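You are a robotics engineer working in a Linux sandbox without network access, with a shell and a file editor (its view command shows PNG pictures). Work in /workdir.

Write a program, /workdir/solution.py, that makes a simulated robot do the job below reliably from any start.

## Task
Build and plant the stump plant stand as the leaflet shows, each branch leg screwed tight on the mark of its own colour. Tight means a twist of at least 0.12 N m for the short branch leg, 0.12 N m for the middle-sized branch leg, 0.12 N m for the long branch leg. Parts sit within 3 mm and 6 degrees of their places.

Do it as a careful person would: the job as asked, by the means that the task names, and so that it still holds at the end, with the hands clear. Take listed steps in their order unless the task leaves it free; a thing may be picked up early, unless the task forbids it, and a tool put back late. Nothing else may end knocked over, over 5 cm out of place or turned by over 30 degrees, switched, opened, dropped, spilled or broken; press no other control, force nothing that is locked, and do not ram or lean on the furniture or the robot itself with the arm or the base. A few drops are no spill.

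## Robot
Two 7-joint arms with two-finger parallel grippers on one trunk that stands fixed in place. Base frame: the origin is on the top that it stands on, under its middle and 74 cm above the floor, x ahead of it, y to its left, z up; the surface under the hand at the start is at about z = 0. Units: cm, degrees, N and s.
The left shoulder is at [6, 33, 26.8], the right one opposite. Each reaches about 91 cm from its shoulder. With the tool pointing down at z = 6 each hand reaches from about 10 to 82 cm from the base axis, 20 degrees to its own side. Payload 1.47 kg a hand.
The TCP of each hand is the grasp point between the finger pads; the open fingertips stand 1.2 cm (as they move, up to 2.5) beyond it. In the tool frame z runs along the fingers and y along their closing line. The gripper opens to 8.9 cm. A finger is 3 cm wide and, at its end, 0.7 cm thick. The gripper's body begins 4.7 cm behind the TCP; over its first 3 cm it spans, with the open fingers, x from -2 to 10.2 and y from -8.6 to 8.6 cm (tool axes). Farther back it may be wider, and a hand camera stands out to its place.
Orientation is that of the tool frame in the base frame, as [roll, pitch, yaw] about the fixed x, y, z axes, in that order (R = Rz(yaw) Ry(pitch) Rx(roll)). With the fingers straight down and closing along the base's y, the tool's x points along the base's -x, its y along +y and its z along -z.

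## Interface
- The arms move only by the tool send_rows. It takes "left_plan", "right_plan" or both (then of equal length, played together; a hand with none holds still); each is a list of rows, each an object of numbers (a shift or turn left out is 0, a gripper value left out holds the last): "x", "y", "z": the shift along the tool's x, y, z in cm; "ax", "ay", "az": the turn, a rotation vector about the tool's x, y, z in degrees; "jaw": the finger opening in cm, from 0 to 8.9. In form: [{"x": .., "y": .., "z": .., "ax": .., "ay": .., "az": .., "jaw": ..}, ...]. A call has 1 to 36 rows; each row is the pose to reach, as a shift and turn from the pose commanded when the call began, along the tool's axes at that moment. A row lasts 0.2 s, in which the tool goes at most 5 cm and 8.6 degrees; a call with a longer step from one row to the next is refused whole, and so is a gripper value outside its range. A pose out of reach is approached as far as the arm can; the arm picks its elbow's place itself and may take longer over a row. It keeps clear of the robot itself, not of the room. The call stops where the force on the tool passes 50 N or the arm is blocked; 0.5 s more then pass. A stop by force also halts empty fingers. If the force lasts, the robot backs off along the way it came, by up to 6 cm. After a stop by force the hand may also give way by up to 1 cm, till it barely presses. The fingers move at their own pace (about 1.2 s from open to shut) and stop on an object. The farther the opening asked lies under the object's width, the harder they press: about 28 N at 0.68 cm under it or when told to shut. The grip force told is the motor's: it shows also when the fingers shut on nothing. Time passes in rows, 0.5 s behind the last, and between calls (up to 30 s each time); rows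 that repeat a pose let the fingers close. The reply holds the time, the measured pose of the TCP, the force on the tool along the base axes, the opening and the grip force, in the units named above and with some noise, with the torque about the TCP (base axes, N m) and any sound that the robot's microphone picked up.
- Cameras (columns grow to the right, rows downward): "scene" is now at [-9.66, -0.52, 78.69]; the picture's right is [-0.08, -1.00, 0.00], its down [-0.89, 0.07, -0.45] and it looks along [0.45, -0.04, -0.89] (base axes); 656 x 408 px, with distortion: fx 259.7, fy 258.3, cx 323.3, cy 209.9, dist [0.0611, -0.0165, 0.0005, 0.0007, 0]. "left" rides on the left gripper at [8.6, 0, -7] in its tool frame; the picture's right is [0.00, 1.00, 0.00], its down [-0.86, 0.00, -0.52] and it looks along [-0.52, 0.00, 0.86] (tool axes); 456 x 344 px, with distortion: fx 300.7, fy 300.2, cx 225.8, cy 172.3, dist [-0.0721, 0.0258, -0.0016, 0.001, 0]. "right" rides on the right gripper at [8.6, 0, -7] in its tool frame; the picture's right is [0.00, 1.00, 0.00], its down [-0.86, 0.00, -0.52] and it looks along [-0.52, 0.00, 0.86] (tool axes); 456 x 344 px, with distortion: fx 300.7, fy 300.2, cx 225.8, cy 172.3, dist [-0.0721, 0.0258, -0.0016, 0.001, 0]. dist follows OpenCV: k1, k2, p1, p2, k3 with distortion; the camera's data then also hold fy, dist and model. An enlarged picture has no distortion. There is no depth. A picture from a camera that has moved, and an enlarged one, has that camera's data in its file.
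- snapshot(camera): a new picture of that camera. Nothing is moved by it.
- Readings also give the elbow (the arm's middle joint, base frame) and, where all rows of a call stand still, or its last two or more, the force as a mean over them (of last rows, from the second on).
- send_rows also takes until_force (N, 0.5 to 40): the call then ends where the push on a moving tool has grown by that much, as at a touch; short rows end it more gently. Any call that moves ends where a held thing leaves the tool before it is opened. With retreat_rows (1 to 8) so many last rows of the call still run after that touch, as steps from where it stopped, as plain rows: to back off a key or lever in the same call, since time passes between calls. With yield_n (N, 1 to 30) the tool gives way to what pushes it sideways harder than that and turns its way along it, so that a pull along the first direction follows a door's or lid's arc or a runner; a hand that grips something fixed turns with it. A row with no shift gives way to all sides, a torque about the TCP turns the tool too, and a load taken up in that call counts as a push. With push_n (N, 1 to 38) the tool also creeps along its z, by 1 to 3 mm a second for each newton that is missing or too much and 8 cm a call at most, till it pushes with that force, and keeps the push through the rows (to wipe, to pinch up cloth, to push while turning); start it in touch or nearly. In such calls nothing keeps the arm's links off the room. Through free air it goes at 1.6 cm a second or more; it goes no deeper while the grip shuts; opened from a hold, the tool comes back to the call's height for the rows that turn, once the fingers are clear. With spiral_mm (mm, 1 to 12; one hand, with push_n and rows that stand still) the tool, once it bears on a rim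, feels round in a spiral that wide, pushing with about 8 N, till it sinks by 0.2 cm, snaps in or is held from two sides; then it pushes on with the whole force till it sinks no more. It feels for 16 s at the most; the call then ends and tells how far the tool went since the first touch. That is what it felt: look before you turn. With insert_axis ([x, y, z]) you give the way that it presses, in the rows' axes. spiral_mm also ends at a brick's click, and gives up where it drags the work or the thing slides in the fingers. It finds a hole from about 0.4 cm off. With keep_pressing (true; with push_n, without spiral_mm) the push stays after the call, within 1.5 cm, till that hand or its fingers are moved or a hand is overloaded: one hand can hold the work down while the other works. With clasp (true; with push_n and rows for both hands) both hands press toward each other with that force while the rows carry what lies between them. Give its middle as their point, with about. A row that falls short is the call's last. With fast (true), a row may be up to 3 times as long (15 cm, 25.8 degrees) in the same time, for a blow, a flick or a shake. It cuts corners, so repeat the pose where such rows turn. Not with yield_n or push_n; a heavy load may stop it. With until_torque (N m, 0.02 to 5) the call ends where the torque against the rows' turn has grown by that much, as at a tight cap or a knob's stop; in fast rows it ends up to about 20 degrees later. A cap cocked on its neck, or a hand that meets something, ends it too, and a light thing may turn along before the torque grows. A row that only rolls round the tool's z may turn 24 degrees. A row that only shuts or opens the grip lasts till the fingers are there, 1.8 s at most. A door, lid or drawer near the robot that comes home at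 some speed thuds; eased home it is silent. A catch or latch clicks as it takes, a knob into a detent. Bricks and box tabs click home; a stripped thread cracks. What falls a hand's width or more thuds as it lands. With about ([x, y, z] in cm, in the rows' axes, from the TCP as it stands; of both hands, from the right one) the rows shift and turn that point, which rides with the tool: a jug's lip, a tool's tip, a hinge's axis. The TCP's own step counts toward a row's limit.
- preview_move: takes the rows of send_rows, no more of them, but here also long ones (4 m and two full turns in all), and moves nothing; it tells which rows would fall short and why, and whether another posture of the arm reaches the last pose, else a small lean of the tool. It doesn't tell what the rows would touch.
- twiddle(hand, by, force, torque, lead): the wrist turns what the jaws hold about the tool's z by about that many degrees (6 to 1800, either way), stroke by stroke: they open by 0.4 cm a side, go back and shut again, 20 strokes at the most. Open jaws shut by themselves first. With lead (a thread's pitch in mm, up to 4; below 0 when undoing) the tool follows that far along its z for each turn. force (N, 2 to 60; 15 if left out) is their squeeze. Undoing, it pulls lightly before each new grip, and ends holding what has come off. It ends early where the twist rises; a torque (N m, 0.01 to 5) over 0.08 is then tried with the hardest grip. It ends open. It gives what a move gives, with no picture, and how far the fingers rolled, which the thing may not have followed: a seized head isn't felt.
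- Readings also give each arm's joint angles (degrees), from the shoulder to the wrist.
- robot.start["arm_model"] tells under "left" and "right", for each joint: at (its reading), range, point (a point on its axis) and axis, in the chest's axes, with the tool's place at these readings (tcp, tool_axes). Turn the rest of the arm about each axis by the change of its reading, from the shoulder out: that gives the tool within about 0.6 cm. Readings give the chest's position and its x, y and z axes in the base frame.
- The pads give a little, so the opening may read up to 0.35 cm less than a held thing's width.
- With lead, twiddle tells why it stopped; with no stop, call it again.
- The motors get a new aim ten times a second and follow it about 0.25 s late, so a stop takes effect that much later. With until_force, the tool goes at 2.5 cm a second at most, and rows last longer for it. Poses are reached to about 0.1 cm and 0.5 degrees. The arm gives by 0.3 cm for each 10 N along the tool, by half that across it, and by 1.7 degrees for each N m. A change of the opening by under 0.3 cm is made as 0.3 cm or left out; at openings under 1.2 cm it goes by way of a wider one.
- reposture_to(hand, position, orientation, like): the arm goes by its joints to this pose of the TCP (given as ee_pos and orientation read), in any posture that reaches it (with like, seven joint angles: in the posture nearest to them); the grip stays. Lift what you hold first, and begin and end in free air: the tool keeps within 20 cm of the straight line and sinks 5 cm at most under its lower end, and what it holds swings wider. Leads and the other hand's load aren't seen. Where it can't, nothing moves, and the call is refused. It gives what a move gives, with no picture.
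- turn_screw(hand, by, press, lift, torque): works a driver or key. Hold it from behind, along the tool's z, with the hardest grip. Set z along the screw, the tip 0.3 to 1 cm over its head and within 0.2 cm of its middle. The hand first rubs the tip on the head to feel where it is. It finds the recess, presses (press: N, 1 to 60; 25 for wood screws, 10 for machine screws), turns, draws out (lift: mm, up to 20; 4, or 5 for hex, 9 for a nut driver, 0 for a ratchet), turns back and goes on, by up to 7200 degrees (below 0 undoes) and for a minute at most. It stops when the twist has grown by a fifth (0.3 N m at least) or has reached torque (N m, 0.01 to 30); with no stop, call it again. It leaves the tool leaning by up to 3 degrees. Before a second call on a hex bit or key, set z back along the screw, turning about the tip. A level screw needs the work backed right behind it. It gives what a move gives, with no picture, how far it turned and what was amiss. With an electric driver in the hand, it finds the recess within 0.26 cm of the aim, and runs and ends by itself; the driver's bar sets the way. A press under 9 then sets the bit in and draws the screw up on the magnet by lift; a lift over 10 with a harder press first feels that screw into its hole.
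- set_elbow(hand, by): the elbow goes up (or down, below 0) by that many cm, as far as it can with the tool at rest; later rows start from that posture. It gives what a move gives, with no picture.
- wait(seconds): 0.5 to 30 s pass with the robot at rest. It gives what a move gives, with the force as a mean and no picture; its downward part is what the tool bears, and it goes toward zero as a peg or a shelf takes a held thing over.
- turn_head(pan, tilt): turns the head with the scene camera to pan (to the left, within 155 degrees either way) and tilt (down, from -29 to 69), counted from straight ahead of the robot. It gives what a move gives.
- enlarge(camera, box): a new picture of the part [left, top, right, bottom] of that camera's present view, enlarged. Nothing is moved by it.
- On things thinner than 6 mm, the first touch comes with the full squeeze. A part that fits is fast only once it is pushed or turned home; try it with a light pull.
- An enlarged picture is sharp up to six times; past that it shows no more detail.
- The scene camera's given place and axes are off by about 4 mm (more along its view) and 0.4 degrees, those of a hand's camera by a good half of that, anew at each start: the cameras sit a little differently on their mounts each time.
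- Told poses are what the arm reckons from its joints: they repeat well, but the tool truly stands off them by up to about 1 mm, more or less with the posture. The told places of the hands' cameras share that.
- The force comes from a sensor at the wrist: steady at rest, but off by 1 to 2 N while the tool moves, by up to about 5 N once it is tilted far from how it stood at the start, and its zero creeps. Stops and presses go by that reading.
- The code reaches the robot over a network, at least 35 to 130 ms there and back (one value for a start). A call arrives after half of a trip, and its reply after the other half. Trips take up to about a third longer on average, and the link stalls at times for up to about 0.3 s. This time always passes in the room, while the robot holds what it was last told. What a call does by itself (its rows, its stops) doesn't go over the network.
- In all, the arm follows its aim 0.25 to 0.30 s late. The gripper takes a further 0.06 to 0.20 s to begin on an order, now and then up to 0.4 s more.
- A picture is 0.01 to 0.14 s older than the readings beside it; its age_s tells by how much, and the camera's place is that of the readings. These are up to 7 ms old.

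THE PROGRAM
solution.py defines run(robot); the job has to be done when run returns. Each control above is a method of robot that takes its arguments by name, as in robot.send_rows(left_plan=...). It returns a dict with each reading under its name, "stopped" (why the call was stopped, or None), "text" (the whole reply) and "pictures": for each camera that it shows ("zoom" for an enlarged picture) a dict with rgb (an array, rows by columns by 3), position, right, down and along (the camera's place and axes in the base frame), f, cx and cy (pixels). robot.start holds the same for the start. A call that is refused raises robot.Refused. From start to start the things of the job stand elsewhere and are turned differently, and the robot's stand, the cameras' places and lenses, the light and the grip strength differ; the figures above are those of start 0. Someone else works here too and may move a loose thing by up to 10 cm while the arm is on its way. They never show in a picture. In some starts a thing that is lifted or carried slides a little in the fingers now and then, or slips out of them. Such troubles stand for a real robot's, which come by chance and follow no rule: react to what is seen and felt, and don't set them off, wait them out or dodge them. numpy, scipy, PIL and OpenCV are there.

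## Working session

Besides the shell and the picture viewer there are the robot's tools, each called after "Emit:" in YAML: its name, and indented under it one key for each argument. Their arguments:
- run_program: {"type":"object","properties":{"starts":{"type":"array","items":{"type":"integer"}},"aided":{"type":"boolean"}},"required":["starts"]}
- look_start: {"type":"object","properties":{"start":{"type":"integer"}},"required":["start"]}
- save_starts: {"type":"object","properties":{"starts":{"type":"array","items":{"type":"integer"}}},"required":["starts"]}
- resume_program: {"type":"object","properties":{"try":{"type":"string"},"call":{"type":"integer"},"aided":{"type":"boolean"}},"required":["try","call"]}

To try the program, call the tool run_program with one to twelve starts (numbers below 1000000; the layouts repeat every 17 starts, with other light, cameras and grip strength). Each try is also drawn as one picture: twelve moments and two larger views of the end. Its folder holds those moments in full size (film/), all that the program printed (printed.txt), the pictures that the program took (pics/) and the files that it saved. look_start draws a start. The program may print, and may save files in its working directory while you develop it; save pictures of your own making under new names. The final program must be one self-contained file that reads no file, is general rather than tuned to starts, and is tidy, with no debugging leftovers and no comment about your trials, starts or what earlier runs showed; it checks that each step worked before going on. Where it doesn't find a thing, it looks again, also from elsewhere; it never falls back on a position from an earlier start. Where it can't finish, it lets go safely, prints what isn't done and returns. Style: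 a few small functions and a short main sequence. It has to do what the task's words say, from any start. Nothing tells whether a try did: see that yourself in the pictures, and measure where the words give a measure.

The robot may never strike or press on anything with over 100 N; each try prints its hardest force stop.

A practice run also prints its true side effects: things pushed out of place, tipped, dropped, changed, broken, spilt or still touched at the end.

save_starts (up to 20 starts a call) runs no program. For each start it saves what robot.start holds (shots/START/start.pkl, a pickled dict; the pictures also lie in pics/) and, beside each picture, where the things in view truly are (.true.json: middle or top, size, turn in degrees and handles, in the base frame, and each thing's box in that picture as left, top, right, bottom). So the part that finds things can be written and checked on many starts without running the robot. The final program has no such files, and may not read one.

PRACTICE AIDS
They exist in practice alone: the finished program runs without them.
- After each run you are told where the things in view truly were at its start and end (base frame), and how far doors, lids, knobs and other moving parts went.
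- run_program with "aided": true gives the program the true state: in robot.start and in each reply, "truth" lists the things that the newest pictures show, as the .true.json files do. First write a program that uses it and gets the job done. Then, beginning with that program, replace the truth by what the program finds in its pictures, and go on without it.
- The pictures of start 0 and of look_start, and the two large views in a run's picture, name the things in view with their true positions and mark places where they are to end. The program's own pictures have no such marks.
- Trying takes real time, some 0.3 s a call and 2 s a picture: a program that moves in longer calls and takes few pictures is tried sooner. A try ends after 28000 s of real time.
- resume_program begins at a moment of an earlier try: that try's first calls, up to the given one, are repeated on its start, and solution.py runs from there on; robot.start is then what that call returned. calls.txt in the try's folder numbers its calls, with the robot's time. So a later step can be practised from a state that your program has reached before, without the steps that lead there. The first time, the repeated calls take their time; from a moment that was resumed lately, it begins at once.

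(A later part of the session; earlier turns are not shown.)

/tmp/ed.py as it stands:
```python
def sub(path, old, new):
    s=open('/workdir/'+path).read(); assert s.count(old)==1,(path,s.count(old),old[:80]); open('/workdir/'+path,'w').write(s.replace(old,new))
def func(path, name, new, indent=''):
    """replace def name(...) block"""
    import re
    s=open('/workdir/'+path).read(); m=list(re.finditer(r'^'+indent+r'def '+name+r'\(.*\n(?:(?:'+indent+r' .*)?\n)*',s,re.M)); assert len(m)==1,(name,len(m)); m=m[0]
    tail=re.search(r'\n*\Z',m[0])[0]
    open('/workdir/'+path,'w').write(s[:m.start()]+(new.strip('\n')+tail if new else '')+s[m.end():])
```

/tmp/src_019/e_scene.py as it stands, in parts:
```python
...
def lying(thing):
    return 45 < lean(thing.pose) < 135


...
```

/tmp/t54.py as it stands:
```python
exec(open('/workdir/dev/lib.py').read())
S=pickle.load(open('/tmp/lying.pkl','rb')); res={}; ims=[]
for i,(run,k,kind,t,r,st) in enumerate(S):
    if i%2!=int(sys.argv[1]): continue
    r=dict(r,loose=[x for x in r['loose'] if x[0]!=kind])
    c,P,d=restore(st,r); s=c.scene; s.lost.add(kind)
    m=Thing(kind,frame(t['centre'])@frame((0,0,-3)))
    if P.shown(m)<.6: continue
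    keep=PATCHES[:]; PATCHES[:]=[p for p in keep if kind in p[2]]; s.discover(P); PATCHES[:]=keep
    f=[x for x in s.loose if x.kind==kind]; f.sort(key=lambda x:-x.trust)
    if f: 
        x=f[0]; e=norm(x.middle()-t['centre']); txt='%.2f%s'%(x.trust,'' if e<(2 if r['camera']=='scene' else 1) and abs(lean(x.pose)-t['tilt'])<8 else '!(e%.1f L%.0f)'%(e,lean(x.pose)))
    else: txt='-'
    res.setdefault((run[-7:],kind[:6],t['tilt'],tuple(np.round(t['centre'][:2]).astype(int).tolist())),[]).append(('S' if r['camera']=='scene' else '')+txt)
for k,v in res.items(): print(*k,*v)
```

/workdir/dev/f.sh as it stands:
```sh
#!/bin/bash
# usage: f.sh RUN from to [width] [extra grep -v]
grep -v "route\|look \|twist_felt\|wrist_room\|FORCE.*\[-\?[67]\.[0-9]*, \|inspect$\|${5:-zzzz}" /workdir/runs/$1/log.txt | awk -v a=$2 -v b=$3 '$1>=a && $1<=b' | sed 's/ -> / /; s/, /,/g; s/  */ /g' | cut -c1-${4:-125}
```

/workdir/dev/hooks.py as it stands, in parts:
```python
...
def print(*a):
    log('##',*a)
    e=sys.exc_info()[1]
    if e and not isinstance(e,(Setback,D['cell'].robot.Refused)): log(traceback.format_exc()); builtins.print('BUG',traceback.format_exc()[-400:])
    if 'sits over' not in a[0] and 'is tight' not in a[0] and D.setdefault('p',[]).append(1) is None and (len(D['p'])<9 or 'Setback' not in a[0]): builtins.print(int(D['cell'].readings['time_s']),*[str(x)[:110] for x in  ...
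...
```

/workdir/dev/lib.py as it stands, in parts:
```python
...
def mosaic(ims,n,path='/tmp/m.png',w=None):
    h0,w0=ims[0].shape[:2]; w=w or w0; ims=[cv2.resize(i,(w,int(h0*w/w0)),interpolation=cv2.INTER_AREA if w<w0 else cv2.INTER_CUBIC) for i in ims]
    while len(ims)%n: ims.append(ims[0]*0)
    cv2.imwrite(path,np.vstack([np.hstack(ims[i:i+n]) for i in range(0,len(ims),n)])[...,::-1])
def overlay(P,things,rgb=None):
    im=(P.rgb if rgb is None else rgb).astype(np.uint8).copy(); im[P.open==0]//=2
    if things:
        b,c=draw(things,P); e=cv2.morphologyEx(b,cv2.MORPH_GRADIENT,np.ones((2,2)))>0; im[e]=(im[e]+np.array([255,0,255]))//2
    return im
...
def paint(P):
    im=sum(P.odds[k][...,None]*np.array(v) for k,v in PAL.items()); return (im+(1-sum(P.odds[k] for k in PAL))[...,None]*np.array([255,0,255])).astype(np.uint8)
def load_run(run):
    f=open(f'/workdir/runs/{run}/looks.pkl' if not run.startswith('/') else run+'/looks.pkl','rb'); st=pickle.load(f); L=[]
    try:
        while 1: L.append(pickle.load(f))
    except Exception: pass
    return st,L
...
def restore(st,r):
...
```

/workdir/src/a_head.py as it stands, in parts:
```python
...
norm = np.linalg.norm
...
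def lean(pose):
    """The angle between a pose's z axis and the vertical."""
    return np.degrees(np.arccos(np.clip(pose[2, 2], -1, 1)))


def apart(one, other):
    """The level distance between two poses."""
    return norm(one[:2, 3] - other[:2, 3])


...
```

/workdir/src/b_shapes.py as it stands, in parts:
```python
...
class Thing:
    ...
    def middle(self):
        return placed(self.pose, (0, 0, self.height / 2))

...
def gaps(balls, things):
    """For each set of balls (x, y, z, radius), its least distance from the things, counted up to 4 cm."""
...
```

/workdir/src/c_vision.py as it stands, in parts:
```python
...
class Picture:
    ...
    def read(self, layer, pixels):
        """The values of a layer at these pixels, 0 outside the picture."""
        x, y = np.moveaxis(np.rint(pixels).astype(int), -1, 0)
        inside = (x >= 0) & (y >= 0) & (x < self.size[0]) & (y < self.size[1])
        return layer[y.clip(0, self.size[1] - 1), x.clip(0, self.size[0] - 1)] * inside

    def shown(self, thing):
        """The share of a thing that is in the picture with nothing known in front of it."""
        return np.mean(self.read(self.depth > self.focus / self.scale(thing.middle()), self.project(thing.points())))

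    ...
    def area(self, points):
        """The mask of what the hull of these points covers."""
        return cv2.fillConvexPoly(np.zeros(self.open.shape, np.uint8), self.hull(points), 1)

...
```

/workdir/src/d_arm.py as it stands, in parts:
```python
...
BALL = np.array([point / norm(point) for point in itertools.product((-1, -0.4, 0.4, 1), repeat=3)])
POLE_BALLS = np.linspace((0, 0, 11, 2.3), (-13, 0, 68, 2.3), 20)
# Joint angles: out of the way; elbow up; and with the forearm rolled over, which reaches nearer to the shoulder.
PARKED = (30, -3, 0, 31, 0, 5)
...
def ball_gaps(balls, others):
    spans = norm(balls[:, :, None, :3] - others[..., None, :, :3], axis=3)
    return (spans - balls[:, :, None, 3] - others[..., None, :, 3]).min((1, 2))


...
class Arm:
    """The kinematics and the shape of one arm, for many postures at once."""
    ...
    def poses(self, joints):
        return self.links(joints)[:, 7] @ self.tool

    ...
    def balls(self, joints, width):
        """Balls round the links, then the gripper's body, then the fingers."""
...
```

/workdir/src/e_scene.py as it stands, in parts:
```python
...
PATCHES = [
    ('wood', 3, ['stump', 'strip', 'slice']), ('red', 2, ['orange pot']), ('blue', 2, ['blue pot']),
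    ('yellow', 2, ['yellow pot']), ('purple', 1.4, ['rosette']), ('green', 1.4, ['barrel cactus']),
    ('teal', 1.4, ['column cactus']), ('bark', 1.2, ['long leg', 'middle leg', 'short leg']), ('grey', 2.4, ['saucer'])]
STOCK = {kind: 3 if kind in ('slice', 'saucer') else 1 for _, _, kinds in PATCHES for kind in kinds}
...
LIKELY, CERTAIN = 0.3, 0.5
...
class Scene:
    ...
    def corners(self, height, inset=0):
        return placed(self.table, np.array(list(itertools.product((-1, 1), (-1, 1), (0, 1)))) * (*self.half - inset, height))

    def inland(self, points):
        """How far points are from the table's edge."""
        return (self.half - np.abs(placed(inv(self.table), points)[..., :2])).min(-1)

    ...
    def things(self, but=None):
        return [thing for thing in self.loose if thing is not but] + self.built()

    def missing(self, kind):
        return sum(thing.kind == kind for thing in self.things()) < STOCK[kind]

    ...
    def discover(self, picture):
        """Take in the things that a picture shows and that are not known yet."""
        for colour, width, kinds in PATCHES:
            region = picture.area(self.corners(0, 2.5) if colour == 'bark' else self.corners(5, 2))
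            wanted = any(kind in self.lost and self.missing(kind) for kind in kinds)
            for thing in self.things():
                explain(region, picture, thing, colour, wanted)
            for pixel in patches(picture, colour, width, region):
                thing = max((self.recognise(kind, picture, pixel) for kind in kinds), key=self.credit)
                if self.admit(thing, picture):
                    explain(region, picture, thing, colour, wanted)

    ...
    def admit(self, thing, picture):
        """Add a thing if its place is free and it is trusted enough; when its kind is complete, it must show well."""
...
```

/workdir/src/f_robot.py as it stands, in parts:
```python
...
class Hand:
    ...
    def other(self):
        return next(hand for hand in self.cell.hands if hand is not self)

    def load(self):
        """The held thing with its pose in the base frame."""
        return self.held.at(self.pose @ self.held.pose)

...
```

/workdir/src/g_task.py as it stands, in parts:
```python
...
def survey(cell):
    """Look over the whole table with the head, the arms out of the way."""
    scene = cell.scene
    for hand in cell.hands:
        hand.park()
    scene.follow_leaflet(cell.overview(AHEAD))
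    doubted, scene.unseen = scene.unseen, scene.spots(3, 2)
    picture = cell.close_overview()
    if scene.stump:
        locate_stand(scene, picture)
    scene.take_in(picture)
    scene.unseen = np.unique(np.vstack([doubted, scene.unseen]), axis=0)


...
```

```bash
cd /workdir && dev/f.sh 028_start4 846 1300 140 "peer\|follow_leaf\|locate_stand\|survey\|review" | head -50; echo;  dev/f.sh 028_start1 904 1270 140 "peer\|follow_leaf\|locate_stand\|survey\|admit\|review" | head -50
```

```text
 852.4 admit barrel 0.38 [74,33] L85 err [-0.6,0.53,0.04] lean 85/80 dyaw -86.1
 852.4 ## LIES [([74.2,32.9,1.8],80)]
 862.0 pick_up barrel 0.50 [74,33] L85 left cost 17.5 tilt 20 w 4.9
 867.9 scrutinise barrel 0.24 [74,33] L85 err [0.02,-0.04,0.04] lean 85/80 dyaw -76.2
 867.9 lose barrel 0.24 [74,33] L85 examine
 873.9 admit barrel 0.41 [74,33] L85 err [0.02,-0.04,0.04] lean 85/80 dyaw -78.4
 878.6 pick_up barrel 0.38 [74,33] L85 left cost 17.6 tilt 20 w 4.9
 882.6 scrutinise barrel 0.20 [74,33] L85 err [0.05,0.0,0.04] lean 85/80 dyaw -70.8
 882.6 lose barrel 0.20 [74,33] L85 examine
 888.6 admit barrel 0.43 [74,33] L85 err [0.01,-0.05,0.04] lean 85/80 dyaw -78.5
 897.1 pick_up barrel 0.39 [74,33] L85 left cost 17.5 tilt 20 w 4.9
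 900.1 scrutinise barrel 0.26 [74,33] L85 err [-0.02,-0.07,0.04] lean 85/80 dyaw -76.8
 900.1 lose barrel 0.26 [74,33] L85 examine
 905.6 admit barrel 0.41 [74,33] L85 err [-0.03,-0.07,0.04] lean 85/80 dyaw -79.6
 917.5 pick_up barrel 0.33 [74,33] L85 left cost 21.7 tilt 20 w 4.9
 926.0 scrutinise barrel 0.25 [74,33] L85 err [0.0,-0.02,0.04] lean 85/80 dyaw -76.6
 926.0 lose barrel 0.25 [74,33] L85 examine
 931.7 admit barrel 0.41 [74,33] L85 err [-0.02,-0.05,0.04] lean 85/80 dyaw -78.5
 942.4 pick_up barrel 0.40 [74,33] L85 left cost 25.1 tilt 20 w 4.9
 946.0 scrutinise barrel 0.24 [74,33] L85 err [0.01,-0.07,0.04] lean 85/80 dyaw -76.1
 946.0 lose barrel 0.24 [74,33] L85 examine
 953.7 admit barrel 0.51 [74,33] L85 err [-0.0,-0.2,0.04] lean 85/80 dyaw -77.7
 953.7 pick_up barrel 0.51 [74,33] L85 left cost 28.4 tilt 20 w 4.9
 958.3 scrutinise barrel 0.25 [74,33] L85 err [0.01,-0.03,0.04] lean 85/80 dyaw -76.7
 958.3 lose barrel 0.25 [74,33] L85 examine
 964.6 admit barrel 0.58 [74,34] err [-0.04,1.26,1.4] lean 0/80
 964.6 pick_up barrel 0.58 [74,34] left cost 2.6 tilt -0 w 4.9
 967.0 scrutinise barrel 0.30 [75,34] err [0.86,1.58,1.4] lean 0/80
 967.0 lose barrel 0.30 [75,34] examine
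 967.0 admit barrel 0.34 [74,33] L85 err [-0.11,-0.01,0.04] lean 85/80 dyaw -82.7
 979.9 pick_up barrel 0.34 [74,33] L85 left cost 36.1 tilt 20 w 4.9
 986.3 scrutinise barrel 0.23 [74,33] L85 err [-0.0,-0.03,0.04] lean 85/80 dyaw -76.7
 986.3 lose barrel 0.23 [74,33] L85 examine
 991.8 admit barrel 0.52 [74,33] L85 err [-0.03,-0.23,0.04] lean 85/80 dyaw -78.8
 991.8 pick_up barrel 0.52 [74,33] L85 left cost 38.5 tilt 20 w 4.9
 995.8 scrutinise barrel 0.22 [74,33] L85 err [0.0,-0.01,0.04] lean 85/80 dyaw -76.4
 995.8 lose barrel 0.22 [74,33] L85 examine
1001.3 admit barrel 0.53 [74,34] err [-0.08,1.27,1.4] lean 0/80
1001.3 pick_up barrel 0.53 [74,34] left cost 2.6 tilt -0 w 4.9
1004.8 scrutinise barrel 0.22 [74,33] err [-0.45,0.17,1.4] lean 0/80
1004.8 lose barrel 0.22 [74,33] examine
1009.6 admit barrel 0.55 [74,34] err [-0.3,0.83,1.4] lean 0/80
1009.6 pick_up barrel 0.55 [74,34] left cost 1.7 tilt -0 w 4.9
1014.6 scrutinise barrel 0.38 [74,33] L85 err [0.0,-0.06,0.04] lean 85/80 dyaw -75.0
1029.8 pick_up barrel 0.38 [74,33] L85 left cost 47.9 tilt 20 w 4.9
1035.5 scrutinise barrel 0.24 [74,33] L85 err [0.0,-0.05,0.04] lean 85/80 dyaw -76.4
1035.5 lose barrel 0.24 [74,33] L85 examine
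1035.5 ## Setback: the barrel cactus keeps getting away.
1048.4 admit barrel 0.47 [74,33] L85 err [-0.56,0.55,0.04] lean 85/80 dyaw -83.9
1057.9 pick_up barrel 0.53 [74,33] L85 left cost 50.5 tilt 20 w 4.9

 904.0 SOUND heard: thud
 904.0 lose column 0.00 [58,-17] L24 z13.0 advance
 904.0 ## DROP column cactus [58.06,-16.57,17.21]
 911.9 ## LIES [([44.5,-14.4,2.0],80)]
 978.8 propped column 0.36 [45,-14] L80 => column 0.40 [45,-14] L85 z0.9
 978.8 scrutinise column 0.36 [45,-14] L80 err [0.09,0.17,-0.02] lean 80/80 dyaw 84.7
1013.0 propped column 0.25 [44,-14] L99 => column 0.33 [44,-15] L95 z-1.1
1013.0 scrutinise column 0.33 [44,-15] L95 z-1.1 err [-0.02,-0.45,-1.37] lean 95/80 dyaw 82.2
1037.5 propped column 0.36 [45,-14] L80 => column 0.36 [44,-14] L94 z-0.6
1037.5 scrutinise column 0.36 [45,-14] L80 err [0.06,0.1,-0.02] lean 80/80 dyaw 78.2
1095.3 shove column 0.36 [45,-14] L80
1109.7 lose column 0.36 [45,-14] L80 shove
1133.6 propped column 0.36 [45,-13] L80 => column 0.46 [45,-13] L88
1133.6 scrutinise column 0.46 [45,-13] L88 err [-0.0,0.11,0.01] lean 88/80 dyaw 84.0
1158.7 shove column 0.46 [45,-13] L88
1172.2 lose column 0.46 [45,-13] L88 shove
1181.5 pick_up column 0.44 [48,-12] L99 left cost 12.3 tilt 33 w 3.6
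1198.8 scrutinise column 0.34 [49,-12] L99 err [0.02,0.05,-0.03] lean 99/100 dyaw -88.1
1209.4 close_on seeming [0.03,0.01,0.12] [2.21,-0.0] err [-0.15,0.1,0.08] lean 99/100 dyaw -88.2
1210.9 pick_up w 2.03
1210.9 REFUSED reposture_to it found no way there; nothing moved
1214.2 swing left True 1 [38.0,31.0,5.0,127.0,-15.0,-26.0,-76.0] [38.0,31.0,5.0,127.0,-16.0,-26.0,-76.0]
1216.6 swing left True 1 [53.0,37.0,-8.0,131.0,5.0,-54.0,4.0] [53.0,37.0,-8.0,132.0,5.0,-54.0,4.0]
1216.6 load moved [-0.03,-0.01,-0.07] [-0.91,-0.0] w 2.03 err [-0.08,0.06,0.08] lean 0/1
1225.5 touch_down 0.12 off [-0.01,-0.02] [2.2,-1.0,2.6]
1228.0 release column 0.60 [55,-13] tilt -66
1228.0 ## Setback: the column cactus keeps getting away.
1236.0 pick_up column 0.60 [55,-13] left cost 1.5 tilt -0 w 3.6
1248.5 scrutinise column 0.56 [55,-13] err [0.03,-0.05,0.0] lean 0/0
1257.2 close_on seeming [-0.06,0.02,0.19] [-0.43,-0.0] err [0.03,0.01,0.02] lean 0/0
1258.8 pick_up w 2.07
1258.8 ## GOT column cactus 1 after 355 err [0.1,-0.07,0.04] lean 0/0
1261.1 load moved [-0.06,0.02,0.02] [-0.1,0.0] w 2.07 err [0.04,0.01,0.05] lean 0/0
```

```bash
cd /workdir && for s in 2 5 11 13; do grep -B3 -A1 "STOP.*blocked" runs/028_start$s/log.txt | grep -v "look\|peer\|Setback\|^--" | cut -c1-210 | sed 's/, /,/g; s/\.0//g' ; done | head -60; grep -l "STOP.*blocked" runs/02[0-7]*/log.txt
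```

```text
 826.5  swing right False 1 [110,-12,-0,73,-0,51,-11] [126,-12,3,62,3,46,-6]
 826.5  swing right False 2 [110,-12,-0,73,-0,51,-11] [126,-12,3,62,3,46,-6]
 826.5  route right 0 vias [22,-12,-0,119,-0,72,-38]
 827.6  STOP call 597 reposture_to stopped (right hand): the arm was blocked (arm near the robot's body); the commanded pose is now the measured one
 915.4  swing right False 1 [107,-10,-0,71,-0,51,-3] [123,-11,5,61,4,45,-2]
 915.4  swing right False 2 [107,-10,-0,71,-0,51,-3] [123,-11,5,61,4,45,-2]
 915.4  route right 0 vias [14,-6,-0,113,-0,73,-16]
 917  STOP call 656 reposture_to stopped (right hand): the arm was blocked (hand on the robot's body); the commanded pose is now the measured one
1705.2  route left 2 vias [152,-66,0,152,-0,94,92]
1712.3  STOP call 1083 reposture_to stopped (left hand): the arm was blocked; the commanded pose is now the measured one
 995.4  REFUSED reposture_to it found no way there; nothing moved
 997.5  swing left True 0 [83,-12,18,68,3,62,-6] [69,-14,22,67,7,61,-8]
 997.5  swing left True 1 [83,-12,18,68,3,62,-6] [69,-14,22,67,7,61,-8]
 999.6  STOP call 584 reposture_to stopped (left hand): the arm was blocked (arm near the robot's body); the commanded pose is now the measured one
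1538.4  route right 1 vias [149,-13,-0,129,-0,84,-1]
1542.5  STOP call 899 reposture_to stopped (right hand): the arm was blocked (arm near the robot's body); the commanded pose is now the measured one
 610.5  swing right False 1 [112,-14,0,75,0,51,-39] [127,-13,3,63,3,47,-21]
 610.5  swing right False 2 [112,-14,0,75,0,51,-39] [127,-13,3,63,3,47,-21]
 610.5  route right 0 vias [24,-17,0,125,0,73,-126]
 612.6  STOP call 392 reposture_to stopped (right hand): the arm was blocked (hand on the robot's body); the commanded pose is now the measured one
 756.9  route right 2 vias [159,-12,19,127,3,84,-4]
 766.2  STOP call 458 reposture_to stopped (right hand): the arm was blocked (arm near the robot's body); the commanded pose is now the measured one
2147.3  REFUSED reposture_to it found no way there; nothing moved
2148.7  swing right True 0 [107,-12,0,75,0,65,-27] [99,-13,4,77,2,66,-27]
2148.7  swing right True 1 [107,-12,0,75,0,65,-27] [99,-13,4,77,2,66,-27]
2150.3  STOP call 1115 reposture_to stopped (right hand): the arm was blocked; the commanded pose is now the measured one
1384 route right 1 vias [30,-3,0,31,0,5,-77]
1388.5 STOP call 836 reposture_to stopped (right hand): the arm was blocked (arm near the robot's body); the commanded pose is now the measured one
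runs/020_start17/log.txt
runs/020_start32/log.txt
runs/021_start30/log.txt
```

```bash
cd /workdir && cat > /tmp/t55.py <<'E'
exec(open('/workdir/dev/lib.py').read())
st,L=load_run('028_start2')
ev=[('right',[126,-12,3,62,3,46,-6],[22,-12,0,119,0,72,-38]),('right',[123,-11,5,61,4,45,-2],[14,-6,0,113,0,73,-16]),('right',[127,-13,3,63,3,47,-21],[24,-17,0,125,0,73,-126]),('left',[69,-14,22,67,7,61,-8],[140,-12,18,68,3,62,-6]),('right',[99,-13,4,77,2,66,-27],[140,-13,4,77,2,66,-27])]
pole=np.linspace((0,0,11,0),(-16,0,80,0),40)
for side,a,b in ev:
    A=Arm(st,side); path=np.linspace(a,b,12)[:7]; B=A.balls(path,5)
    print(side)
    for q,bl in zip(path,B):
        d=norm(bl[:,None,:3]-pole[:,:3],axis=2)-bl[:,3:]; i,j=np.unravel_index(d.argmin(),d.shape)
        print('  ',q.round(),A.poses(q[None])[0][:3,3].round(),'ball',i,bl[i].round(),'gap axis %.1f'%d.min(),'cam %.1f'%(norm(bl[:,:3]-(-9.7,-.5,78.7),axis=1)-bl[:,3]).min(), 'model %.1f'%ball_gaps(bl[None],POLE_BALLS)[0])
E
python3 /tmp/t55.py; sed -n '595,599p' runs/028_start2/calls.txt | cut -c1-400; grep -l "turn_head" runs/028_start2/calls.txt; ls runs/028_start2 runs/028_start2/film | head -30
```

```text
right
   [126. -12.   3.  62.   3.  46.  -6.] [-24.   2.  89.] ball 35 [-17.  -6.  87.   2.] gap axis 6.7 cam 9.7 model 15.4
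   [117. -12.   3.  67.   3.  48.  -9.] [-19.   9.  84.] ball 35 [-13.  -0.  83.   2.] gap axis 1.9 cam 2.8 model 10.1
   [107. -12.   2.  72.   2.  51. -12.] [-12.  14.  78.] ball 31 [-10.   4.  82.   4.] gap axis 4.2 cam 1.7 model 8.2
   [ 98. -12.   2.  78.   2.  53. -15.] [-4. 18. 73.] ball 32 [-2.  4. 80.  4.] gap axis 10.0 cam 4.9 model 9.5
   [ 88. -12.   2.  83.   2.  55. -18.] [ 5. 20. 67.] ball 23 [ 3. -4. 75.  5.] gap axis 13.0 cam 8.8 model 10.9
   [ 79. -12.   2.  88.   2.  58. -21.] [14. 20. 61.] ball 23 [ 8. -3. 72.  5.] gap axis 17.1 cam 14.2 model 14.6
   [ 69. -12.   1.  93.   1.  60. -23.] [23. 17. 55.] ball 21 [12. -8. 69.  5.] gap axis 21.2 cam 20.3 model 18.7
right
   [123. -11.   5.  61.   4.  45.  -2.] [-24.   2.  90.] ball 35 [-17.  -6.  87.   2.] gap axis 6.7 cam 9.9 model 15.6
   [113. -11.   5.  66.   4.  48.  -3.] [-18.  10.  84.] ball 35 [-13.   1.  83.   2.] gap axis 2.1 cam 3.2 model 10.4
   [103. -10.   4.  70.   3.  50.  -5.] [-11.  16.  79.] ball 31 [-9.  6. 83.  4.] gap axis 5.8 cam 2.5 model 9.0
   [ 93. -10.   4.  75.   3.  53.  -6.] [-2. 20. 73.] ball 23 [-1. -5. 78.  5.] gap axis 10.7 cam 5.6 model 9.7
   [83. -9.  3. 80.  3. 55. -7.] [ 8. 22. 67.] ball 23 [ 4. -3. 75.  5.] gap axis 14.4 cam 10.1 model 12.2
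   [73. -9.  3. 85.  2. 58. -8.] [18. 21. 61.] ball 21 [ 9. -7. 71.  5.] gap axis 19.2 cam 16.5 model 16.7
   [ 64.  -8.   2.  89.   2.  60. -10.] [28. 17. 55.] ball 21 [15. -7. 69.  5.] gap axis 23.5 cam 22.5 model 21.0
right
   [127. -13.   3.  63.   3.  47. -21.] [-24.   1.  89.] ball 35 [-16.  -6.  87.   2.] gap axis 6.7 cam 9.4 model 15.3
   [118. -13.   3.  69.   3.  49. -31.] [-19.   8.  84.] ball 28 [-17.   0.  84.   3.] gap axis 1.9 cam 2.5 model 10.2
   [108. -14.   2.  74.   2.  52. -40.] [-13.  13.  78.] ball 31 [-10.   3.  81.   4.] gap axis 3.2 cam 0.4 model 6.6
   [ 99. -14.   2.  80.   2.  54. -50.] [-5. 17. 72.] ball 32 [-3.  3. 79.  4.] gap axis 9.2 cam 4.0 model 7.8
   [ 90. -14.   2.  86.   2.  56. -59.] [ 4. 19. 66.] ball 23 [ 2. -5. 75.  5.] gap axis 12.6 cam 8.6 model 10.5
   [ 80. -15.   2.  91.   2.  59. -69.] [13. 18. 60.] ball 23 [ 7. -4. 72.  5.] gap axis 16.2 cam 13.5 model 13.7
   [ 71. -15.   1.  97.   1.  61. -78.] [21. 16. 54.] ball 21 [11. -9. 68.  5.] gap axis 20.5 cam 19.4 model 18.0
left
   [ 69. -14.  22.  67.   7.  61.  -8.] [ -1. -14.  79.] ball 54 [-7. -8. 81.  1.] gap axis 11.1 cam 5.9 model 12.9
   [ 75. -14.  22.  67.   7.  61.  -8.] [ -6. -13.  79.] ball 54 [-11.  -7.  81.   1.] gap axis 7.3 cam 2.9 model 10.8
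   [ 82. -14.  21.  67.   6.  61.  -8.] [-11. -12.  79.] ball 54 [-15.  -5.  81.   1.] gap axis 3.8 cam 0.7 model 8.5
   [ 88. -13.  21.  67.   6.  61.  -7.] [-15. -10.  78.] ball 33 [-13.  -0.  83.   4.] gap axis 0.6 cam -1.1 model 7.1
   [ 95. -13.  21.  67.   6.  61.  -7.] [-19.  -8.  78.] ball 33 [-16.   2.  83.   4.] gap axis -0.6 cam 2.1 model 6.8
   [101. -13.  20.  67.   5.  61.  -7.] [-24.  -5.  78.] ball 31 [-17.   2.  83.   4.] gap axis -0.1 cam 4.9 model 7.8
   [108. -13.  20.  68.   5.  62.  -7.] [-27.  -2.  78.] ball 31 [-20.   4.  83.   4.] gap axis 2.7 cam 8.3 model 9.7
right
   [ 99. -13.   4.  77.   2.  66. -27.] [-6. 15. 68.] ball 31 [-5.  6. 75.  4.] gap axis 7.2 cam 2.1 model 5.2
   [103. -13.   4.  77.   2.  66. -27.] [-9. 14. 68.] ball 31 [-8.  5. 75.  4.] gap axis 4.7 cam -0.2 model 3.6
   [106. -13.   4.  77.   2.  66. -27.] [-13.  13.  68.] ball 31 [-10.   4.  75.   4.] gap axis 2.3 cam -2.3 model 2.5
   [110. -13.   4.  77.   2.  66. -27.] [-15.  12.  68.] ball 31 [-13.   3.  75.   4.] gap axis -0.1 cam -2.3 model 1.6
   [114. -13.   4.  77.   2.  66. -27.] [-18.  10.  68.] ball 31 [-15.   2.  75.   4.] gap axis -1.8 cam -1.8 model 0.5
   [118. -13.   4.  77.   2.  66. -27.] [-21.   9.  68.] ball 34 [-14.  -0.  79.   4.] gap axis -1.6 cam -0.0 model 0.1
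   [121. -13.   4.  77.   2.  66. -27.] [-24.   7.  68.] ball 34 [-16.  -2.  79.   4.] gap axis -1.9 cam 2.2 model 0.9
595 831.0 s reposture_to
596 832.8 s reposture_to
597 833.8 s turn_head
598 833.9 s enlarge
599 834.1 s enlarge
runs/028_start2/calls.txt
runs/028_start2:
calls.txt
film
film.png
log.txt
looks.pkl
pics
printed.txt
solution.py

runs/028_start2/film:
00_0s.png
01_59s.png
02_111s.png
03_159s.png
04_257s.png
05_406s.png
06_631s.png
07_823s.png
08_1015s.png
09_1189s.png
10_1465s.png
11_1722s.png
```

```bash
cd /workdir && cat > /tmp/t56.py <<'E'
exec(open('/workdir/dev/lib.py').read())
for run in sorted(glob.glob('/workdir/runs/02[68]_start*'))[::2]:
    f=open(run+'/looks.pkl','rb'); st=pickle.load(f); r=[pickle.load(f) for _ in range(3)]
    print(run[-8:],np.round(st['pictures']['scene']['position'],1),st['head pan, tilt'],[np.round(x['data']['position'],1).tolist() for x in r],st['chest position'])
E
python3 /tmp/t56.py; grep -h "route" runs/026_start*/log.txt | sed 's/.*vias \[//; s/,.*//' | sort -n | awk '{a[NR]=$1} END{print a[1],a[int(NR*.01)],a[int(NR*.5)],a[int(NR*.97)],a[int(NR*.99)],a[NR],NR}'
```

```text
_start34 [-9.7 -0.7 78.7] [-6.6, 63.0] [[-11.9, 4.9, 78.7], [-12.8, -5.5, 78.7], [-9.7, -0.9, 78.7]] [0.01, -0.0, 26.8]
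_start36 [-9.6 -1.5 78.9] [-13.2, 61.4] [[-11.9, 4.9, 78.7], [-12.8, -5.5, 78.7], [-9.7, -0.9, 78.7]] [0.01, 0.01, 26.79]
_start38 [-9.5  1.3 79. ] [11.6, 60.9] [[-11.9, 4.9, 78.7], [-12.8, -5.5, 78.7], [-9.7, -0.9, 78.7]] [-0.0, -0.03, 26.78]
_start40 [-10.2  -3.3  79. ] [-29.2, 60.4] [[-11.9, 4.9, 78.7], [-12.8, -5.5, 78.7], [-9.7, -0.9, 78.7]] [-0.0, 0.01, 26.81]
_start43 [-9.5  0.  78.8] [0.3, 62.3] [[-11.9, 4.9, 78.7], [-12.8, -5.5, 78.7], [-9.7, -0.9, 78.7]] [0.01, -0.01, 26.8]
_start47 [-9.5  0.9 78.9] [7.7, 61.5] [[-11.9, 4.9, 78.7], [-12.8, -5.5, 78.7], [-9.7, -0.9, 78.7]] [-0.01, -0.01, 26.81]
8_start0 [-9.7 -0.5 78.7] [-4.7, 63.1] [[-11.9, 4.9, 78.7], [-12.8, -5.5, 78.7], [-9.7, -0.9, 78.7]] [-0.0, -0.02, 26.8]
_start11 [-10.4  -3.   78.7] [-28.6, 62.8] [[-11.9, 4.9, 78.7], [-12.8, -5.5, 78.7], [-9.7, -0.9, 78.7]] [0.01, -0.0, 26.8]
8_start2 [-9.8 -2.4 79. ] [-20.8, 60.8] [[-11.9, 4.9, 78.7], [-12.8, -5.5, 78.7], [-9.7, -0.9, 78.7]] [0.0, 0.01, 26.8]
8_start5 [-9.3 -0.7 79. ] [-6.2, 60.3] [[-11.9, 4.9, 78.7], [-12.8, -5.5, 78.7], [-9.7, -0.9, 78.7]] [0.01, -0.0, 26.8]
8_start8 [-9.6  1.6 79. ] [14.1, 60.7] [[-11.9, 4.9, 78.7], [-12.8, -5.5, 78.7], [-9.7, -0.9, 78.7]] [-0.01, 0.01, 26.81]
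-73.0 -49.0 33.0 88.0 145.0 171.0 1087
```

View /workdir/runs/028_start2/film/11_1722s.png

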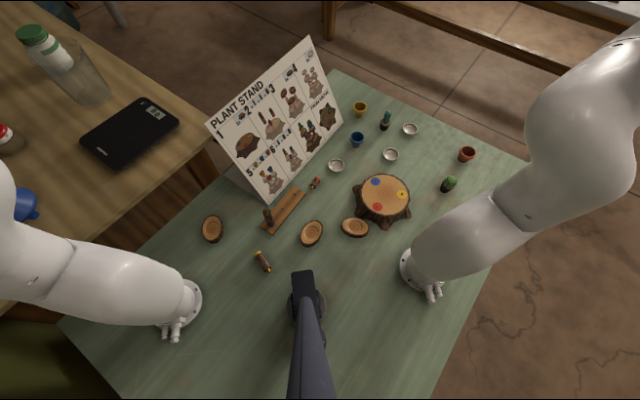

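```bash
cd /workdir && python3 - <<'E'
exec(open('/tmp/ed.py').read())
sub('src/d_arm.py',"POLE_BALLS = np.linspace((0, 0, 11, 2.3), (-13, 0, 68, 2.3), 20)\n",
"# Balls round the post in the robot's middle and the head on it.\nPOLE_BALLS = np.vstack([np.linspace((0, 0, 11, 2.3), (-13, 0, 68, 2.3), 20), (-16, 0, 76, 8), (-14, 0, 82, 10)])\n")
sub('src/g_task.py',"""    scene = cell.scene
    if not len(scene.unseen):
        return False
""","""    scene = cell.scene
    scene.unseen = scene.unseen[scene.unseen[:, 0] > 0]
    if not len(scene.unseen):
        return False
""")
sub('src/e_scene.py',"('grey', 2.4, ['saucer'])]","('grey', 2.4, ['saucer']),\n    ('soil', 2, ['rosette'])]")
sub('src/e_scene.py',"""            region = picture.area(self.corners(0, 2.5) if colour == 'bark' else self.corners(5, 2))
            wanted = any(kind in self.lost and self.missing(kind) for kind in kinds)
""","""            wanted = any(kind in self.lost and self.missing(kind) for kind in kinds)
            if colour == 'soil' and not wanted:
                continue
            region = picture.area(self.corners(0, 2.5) if colour == 'bark' else self.corners(5, 2))
""")
E
sed -i 's/PATCHES\[:\]=\[p for p in keep if kind in p\[2\]\]/PATCHES[:]=[p for p in keep if kind in p[2]]/; s/    if i%2!=int(sys.argv\[1\]): continue/    if i%2!=int(sys.argv[1]) or kind!="rosette": continue/' /tmp/t54.py
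(OMP_NUM_THREADS=1 python3 /tmp/t54.py 0 > /tmp/a0.txt &  OMP_NUM_THREADS=1 python3 /tmp/t54.py 1 > /tmp/a1.txt; wait); sort /tmp/a0.txt /tmp/a1.txt
```

```text
_start0 rosett 80 (24, -43) 0.58 0.47 0.61
_start0 rosett 80 (24, -43) S0.41 0.58 0.58
_start2 rosett 80 (14, -53) 0.38 0.53
_start2 rosett 80 (14, -53) 0.48
_start6 rosett 80 (42, -45) 0.57 S0.63
_start6 rosett 80 (42, -45) S0.51 0.50 0.54
_start8 rosett 80 (43, -16) 0.52 0.53
_start8 rosett 80 (43, -16) S0.45 0.45
_start8 rosett 80 (53, 22) 0.62 0.65 S0.44
_start8 rosett 80 (53, 22) 0.65 0.49 S0.52
_start9 rosett 80 (49, -33) 0.47 S0.59
_start9 rosett 80 (49, -33) S0.43 0.59
start11 rosett 179 (25, -16) 0.48!(e11.6 L180) 0.55 S0.41
start11 rosett 179 (25, -16) S0.33 0.53
start13 rosett 80 (55, -31) 0.52 0.46
start13 rosett 80 (55, -31) S0.40 0.48
```

```bash
cd /workdir && cat > /tmp/t57.py <<'E'
exec(open('/workdir/dev/lib.py').read())
S=pickle.load(open('/tmp/lying.pkl','rb')); ims=[]
for i,(run,k,kind,t,r,st) in enumerate(S):
    if t['tilt']<170 or i%2: continue
    r=dict(r,loose=[x for x in r['loose'] if x[0]!=kind])
    c,P,d=restore(st,r); s=c.scene; s.lost.add(kind); s.discover(P)
    f=[x for x in s.loose if x.kind==kind]; print(k,[(x.middle().round(1),round(x.trust,2),lean(x.pose)) for x in f])
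    if r['camera']!='scene': ims+=[d['rgb'],overlay(P,f,d['rgb']),paint(P)]
mosaic(ims,3)
E
python3 /tmp/t57.py
```

```text
88 [(array([20.4, -6.2,  2.9]), np.float64(0.48), np.float64(180.0))]
166 [(array([ 25. , -15.6,   7.9]), np.float64(0.55), np.float64(180.0))]
253 [(array([ 25.1, -15.8,   7.9]), np.float64(0.41), np.float64(180.0))]
```

View /tmp/m.png

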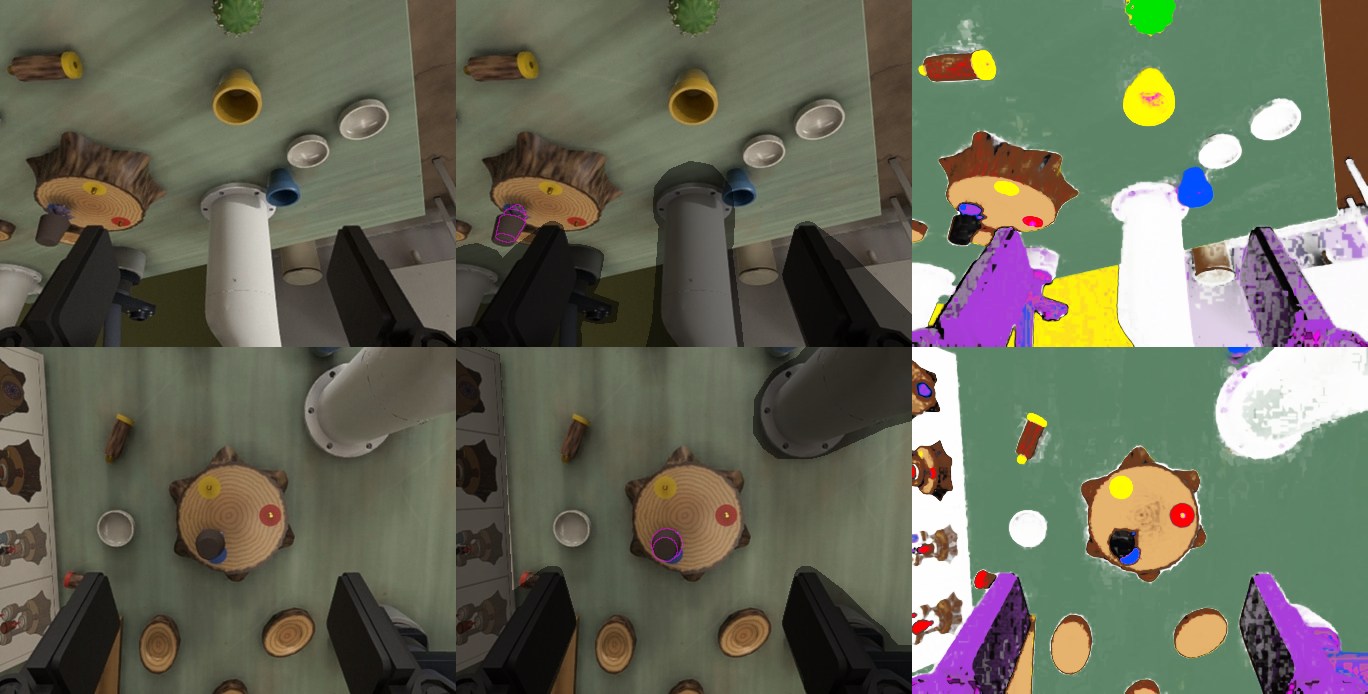

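```bash
cd /workdir && cat > /tmp/t58.py <<'E'
exec(open('/workdir/dev/lib.py').read())
rng=np.random.default_rng(1); n=0; ims=[]; tr=[]
for run in sorted(glob.glob('/workdir/runs/026_start*'))[int(sys.argv[1])::2]:
    st,L=load_run(run)
    L=[r for r in L[4:] if r['by'] in('pick_up','peer','survey','calibrate','confirm') and not any(r['held']) and not any(k=='rosette' for k,_ in r['mounted'].values())]
    for r in [L[i] for i in rng.permutation(len(L))[:25]]:
        true=[p for k,p,t in r['loose'] if k=='rosette']
        if not true: continue
        r=dict(r,loose=[x for x in r['loose'] if x[0]!='rosette'])
        c,P,d=restore(st,r); s=c.scene; s.lost.add('rosette'); n+=1
        keep=PATCHES[:]; PATCHES[:]=[p for p in keep if 'rosette' in p[2]]; s.discover(P); PATCHES[:]=keep
        for x in s.loose:
            if x.kind=='rosette':
                e=min(apart(x.pose,p) for p in true)
                if e>2.5 or lean(x.pose)>5: print(run[-7:],r['k'],r['camera'],'FALSE' if e>5 else 'POSE',round(x.trust,2),x.middle().round(),round(lean(x.pose))); ims.append(cv2.resize(overlay(P,[x],d['rgb']),(456,344)))
                else: tr.append(x.trust)
print(n,len(tr),np.percentile(tr,[0,10,50]).round(2))
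if ims: mosaic(ims[:9],3,'/tmp/m%s.png'%sys.argv[1])
E
(OMP_NUM_THREADS=1 python3 /tmp/t58.py 0 > /tmp/a0.txt &  OMP_NUM_THREADS=1 python3 /tmp/t58.py 1 > /tmp/a1.txt; wait); cat /tmp/a0.txt /tmp/a1.txt
```

```text
start40 9 left FALSE 0.51 [ 45. -31.   3.] 0
start40 47 right FALSE 0.8 [ 42. -44.   3.] 180
start43 4 left POSE 0.67 [ 53. -33.   2.] 80
start43 73 right POSE 0.46 [ 51. -34.   2.] 80
start43 7 left POSE 0.8 [ 54. -33.   2.] 80
start47 6 left FALSE 0.8 [84. -3.  3.] 180
start47 28 right FALSE 0.34 [48. -2.  2.] 80
150 45 [0.39 0.46 0.55]
start37 174 right POSE 0.65 [ 61. -21.   2.] 80
start39 15 right POSE 0.57 [ 43. -16.   2.] 80
start41 46 right FALSE 0.33 [ 24. -15.   2.] 80
start46 77 left FALSE 0.32 [ 52. -11.   2.] 80
start48 7 left FALSE 0.31 [41. -2.  3.] 0
150 55 [0.3  0.47 0.58]
```

```bash
cd /workdir && python3 -c "
import cv2,numpy as np
cv2.imwrite('/tmp/m.png',np.vstack([cv2.imread('/tmp/m0.png'),cv2.imread('/tmp/m1.png')]))"
```

```text
(no output)
```

View /tmp/m.png

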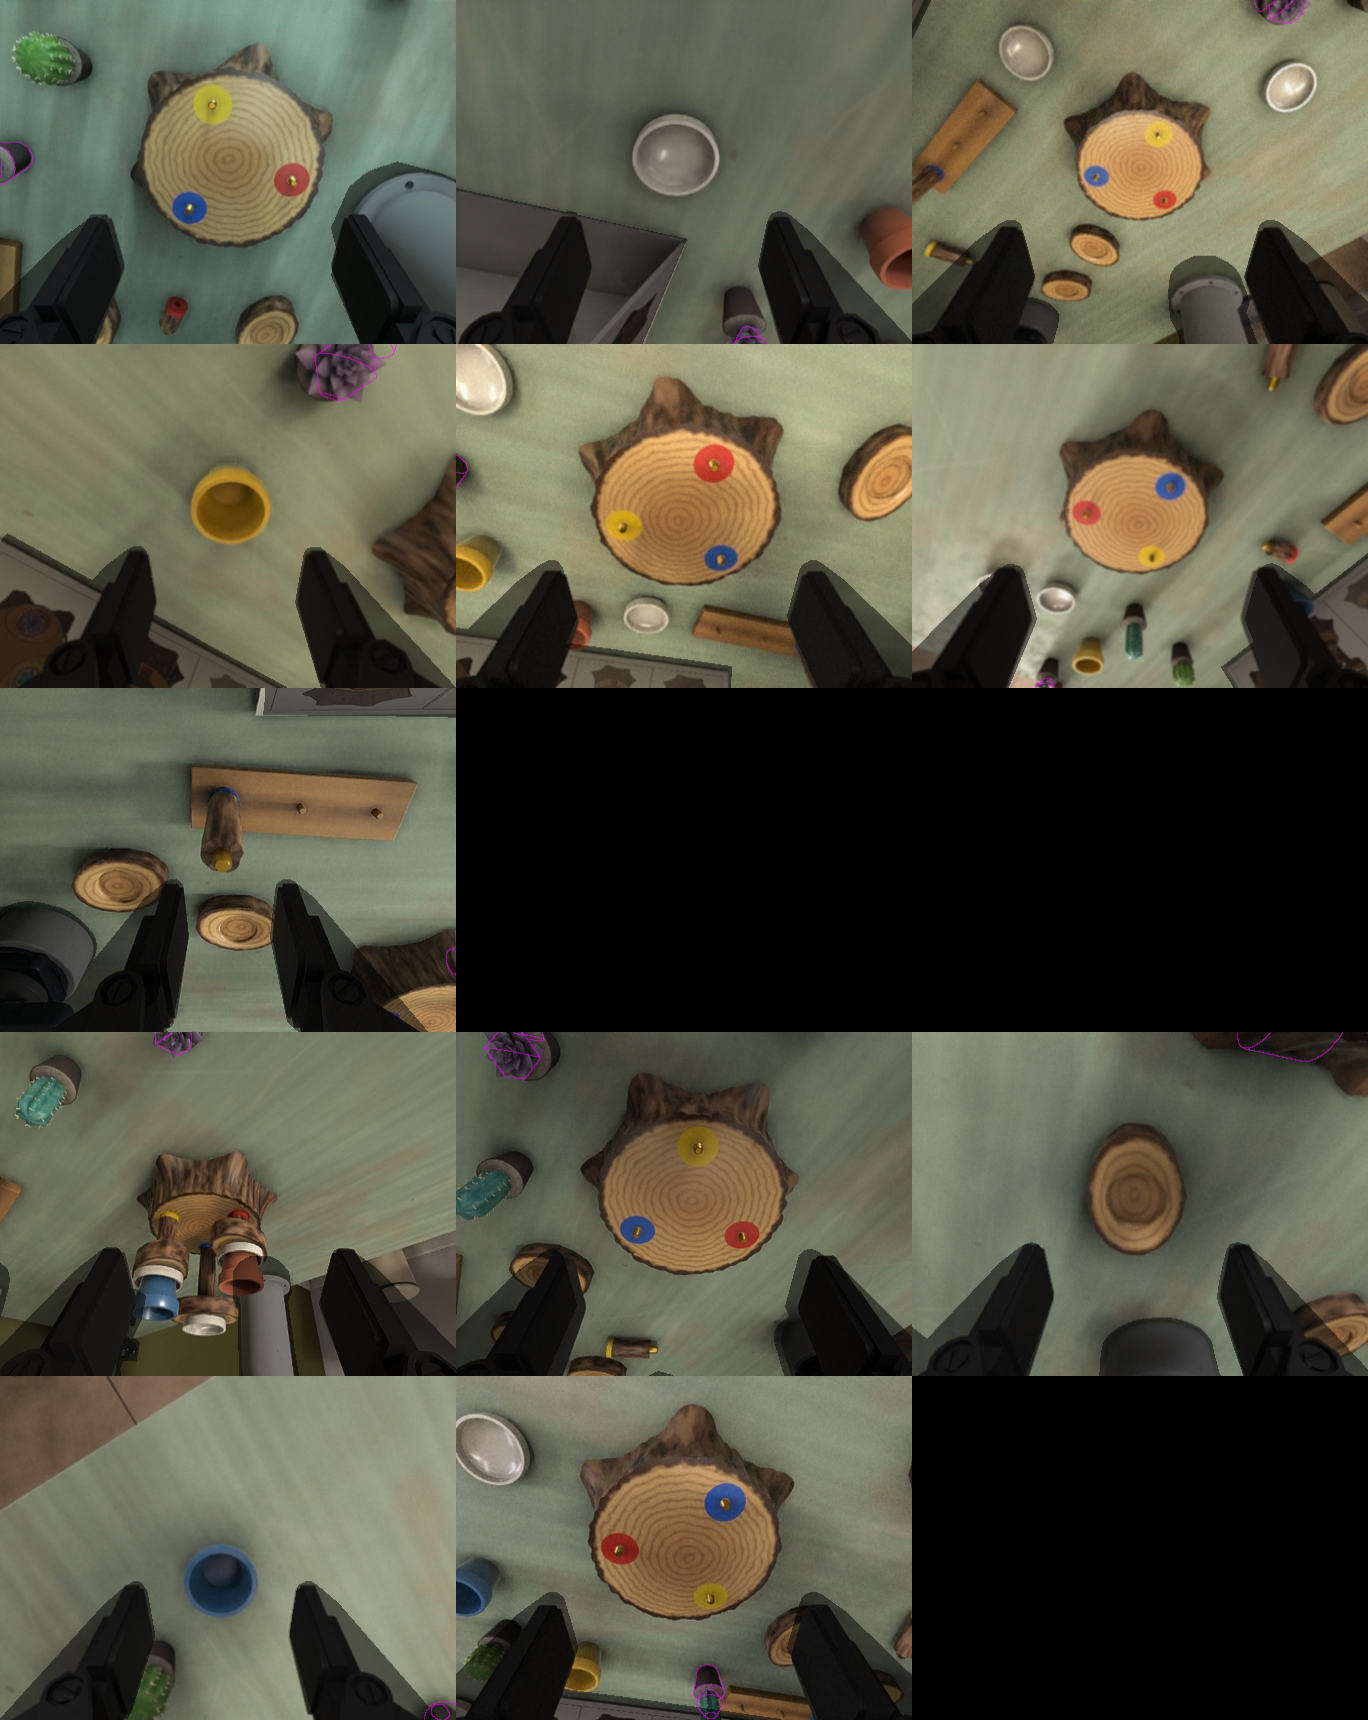

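```bash
cd /workdir && python3 - <<'E'
exec(open('/tmp/ed.py').read())
func('src/e_scene.py','admit','''    def admit(self, thing, picture):
        """Add a thing if its place is free and it shows well enough, or very well once its kind is complete."""
        rivals = [other.trust for other in self.loose if other.kind == thing.kind]
        trust, share = (LIKELY, 0.35) if self.missing(thing.kind) else (min([0.57, *rivals]) + 0.05, 0.7)
        solid = [other for other in self.things() if 'pot' not in other.kind]
        taken = (any(norm(thing.middle() - other.middle()) < 1.2 for other in self.things())
                 or gaps(np.r_[thing.middle(), 0][None], solid) < -0.4)
        offshore = self.inland(thing.middle()) < (1 if thing.trust < CERTAIN else -2)
        if thing.trust < trust or picture.shown(thing) < share or taken or offshore:
            return False
        if thing.kind == 'stump':
            self.stump = self.stump or thing
        else:
            self.loose.append(thing)
        return True
''','    ')
E
grep -n -A22 "def admit" src/e_scene.py; dev/build.sh dev; (OMP_NUM_THREADS=1 python3 dev/fake.py 6 > /tmp/f6.txt 2>&1 & OMP_NUM_THREADS=1 python3 dev/fake.py 15 > /tmp/f15.txt 2>&1; wait); tail -n 5 /tmp/f6.txt /tmp/f15.txt
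```

```text
282:    def admit(self, thing, picture):
283-        """Add a thing if its place is free and it shows well enough, or very well once its kind is complete."""
284-        rivals = [other.trust for other in self.loose if other.kind == thing.kind]
285-        trust, share = (LIKELY, 0.35) if self.missing(thing.kind) else (min([0.57, *rivals]) + 0.05, 0.7)
286-        solid = [other for other in self.things() if 'pot' not in other.kind]
287-        taken = (any(norm(thing.middle() - other.middle()) < 1.2 for other in self.things())
288-                 or gaps(np.r_[thing.middle(), 0][None], solid) < -0.4)
289-        offshore = self.inland(thing.middle()) < (1 if thing.trust < CERTAIN else -2)
290-        if thing.trust < trust or picture.shown(thing) < share or taken or offshore:
291-            return False
292-        if thing.kind == 'stump':
293-            self.stump = self.stump or thing
294-        else:
295-            self.loose.append(thing)
296-        return True
297-
298-
299-def explain(region, picture, thing, colour, sparingly):
300-    """Take what a thing covers out of a region: only what has the colour, or all but wood on which things may lie."""
301-    if placed(inv(picture.pose), thing.middle())[2] > 3:
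302-        bands, colours = draw([thing], picture)
303-        bare = np.isin(colours, ('wood', 'plank')) & (colour != 'wood') & (thing.kind != 'slice')
304-        covered = np.isin(colours, (colour, 'plank' * (colour == 'wood'))) if sparingly else ~bare
2021 solution.py
==> /tmp/f6.txt <==
IndexError: list index out of range

609 Not done: the short leg over the red mark, the middle leg over the yellow mark, the long leg over the blue mar
real 6 cpu 6
hits []

==> /tmp/f15.txt <==
IndexError: list index out of range

616 Not done: the short leg over the red mark, the middle leg over the yellow mark, the long leg over the blue mar
real 6 cpu 6
hits []
```

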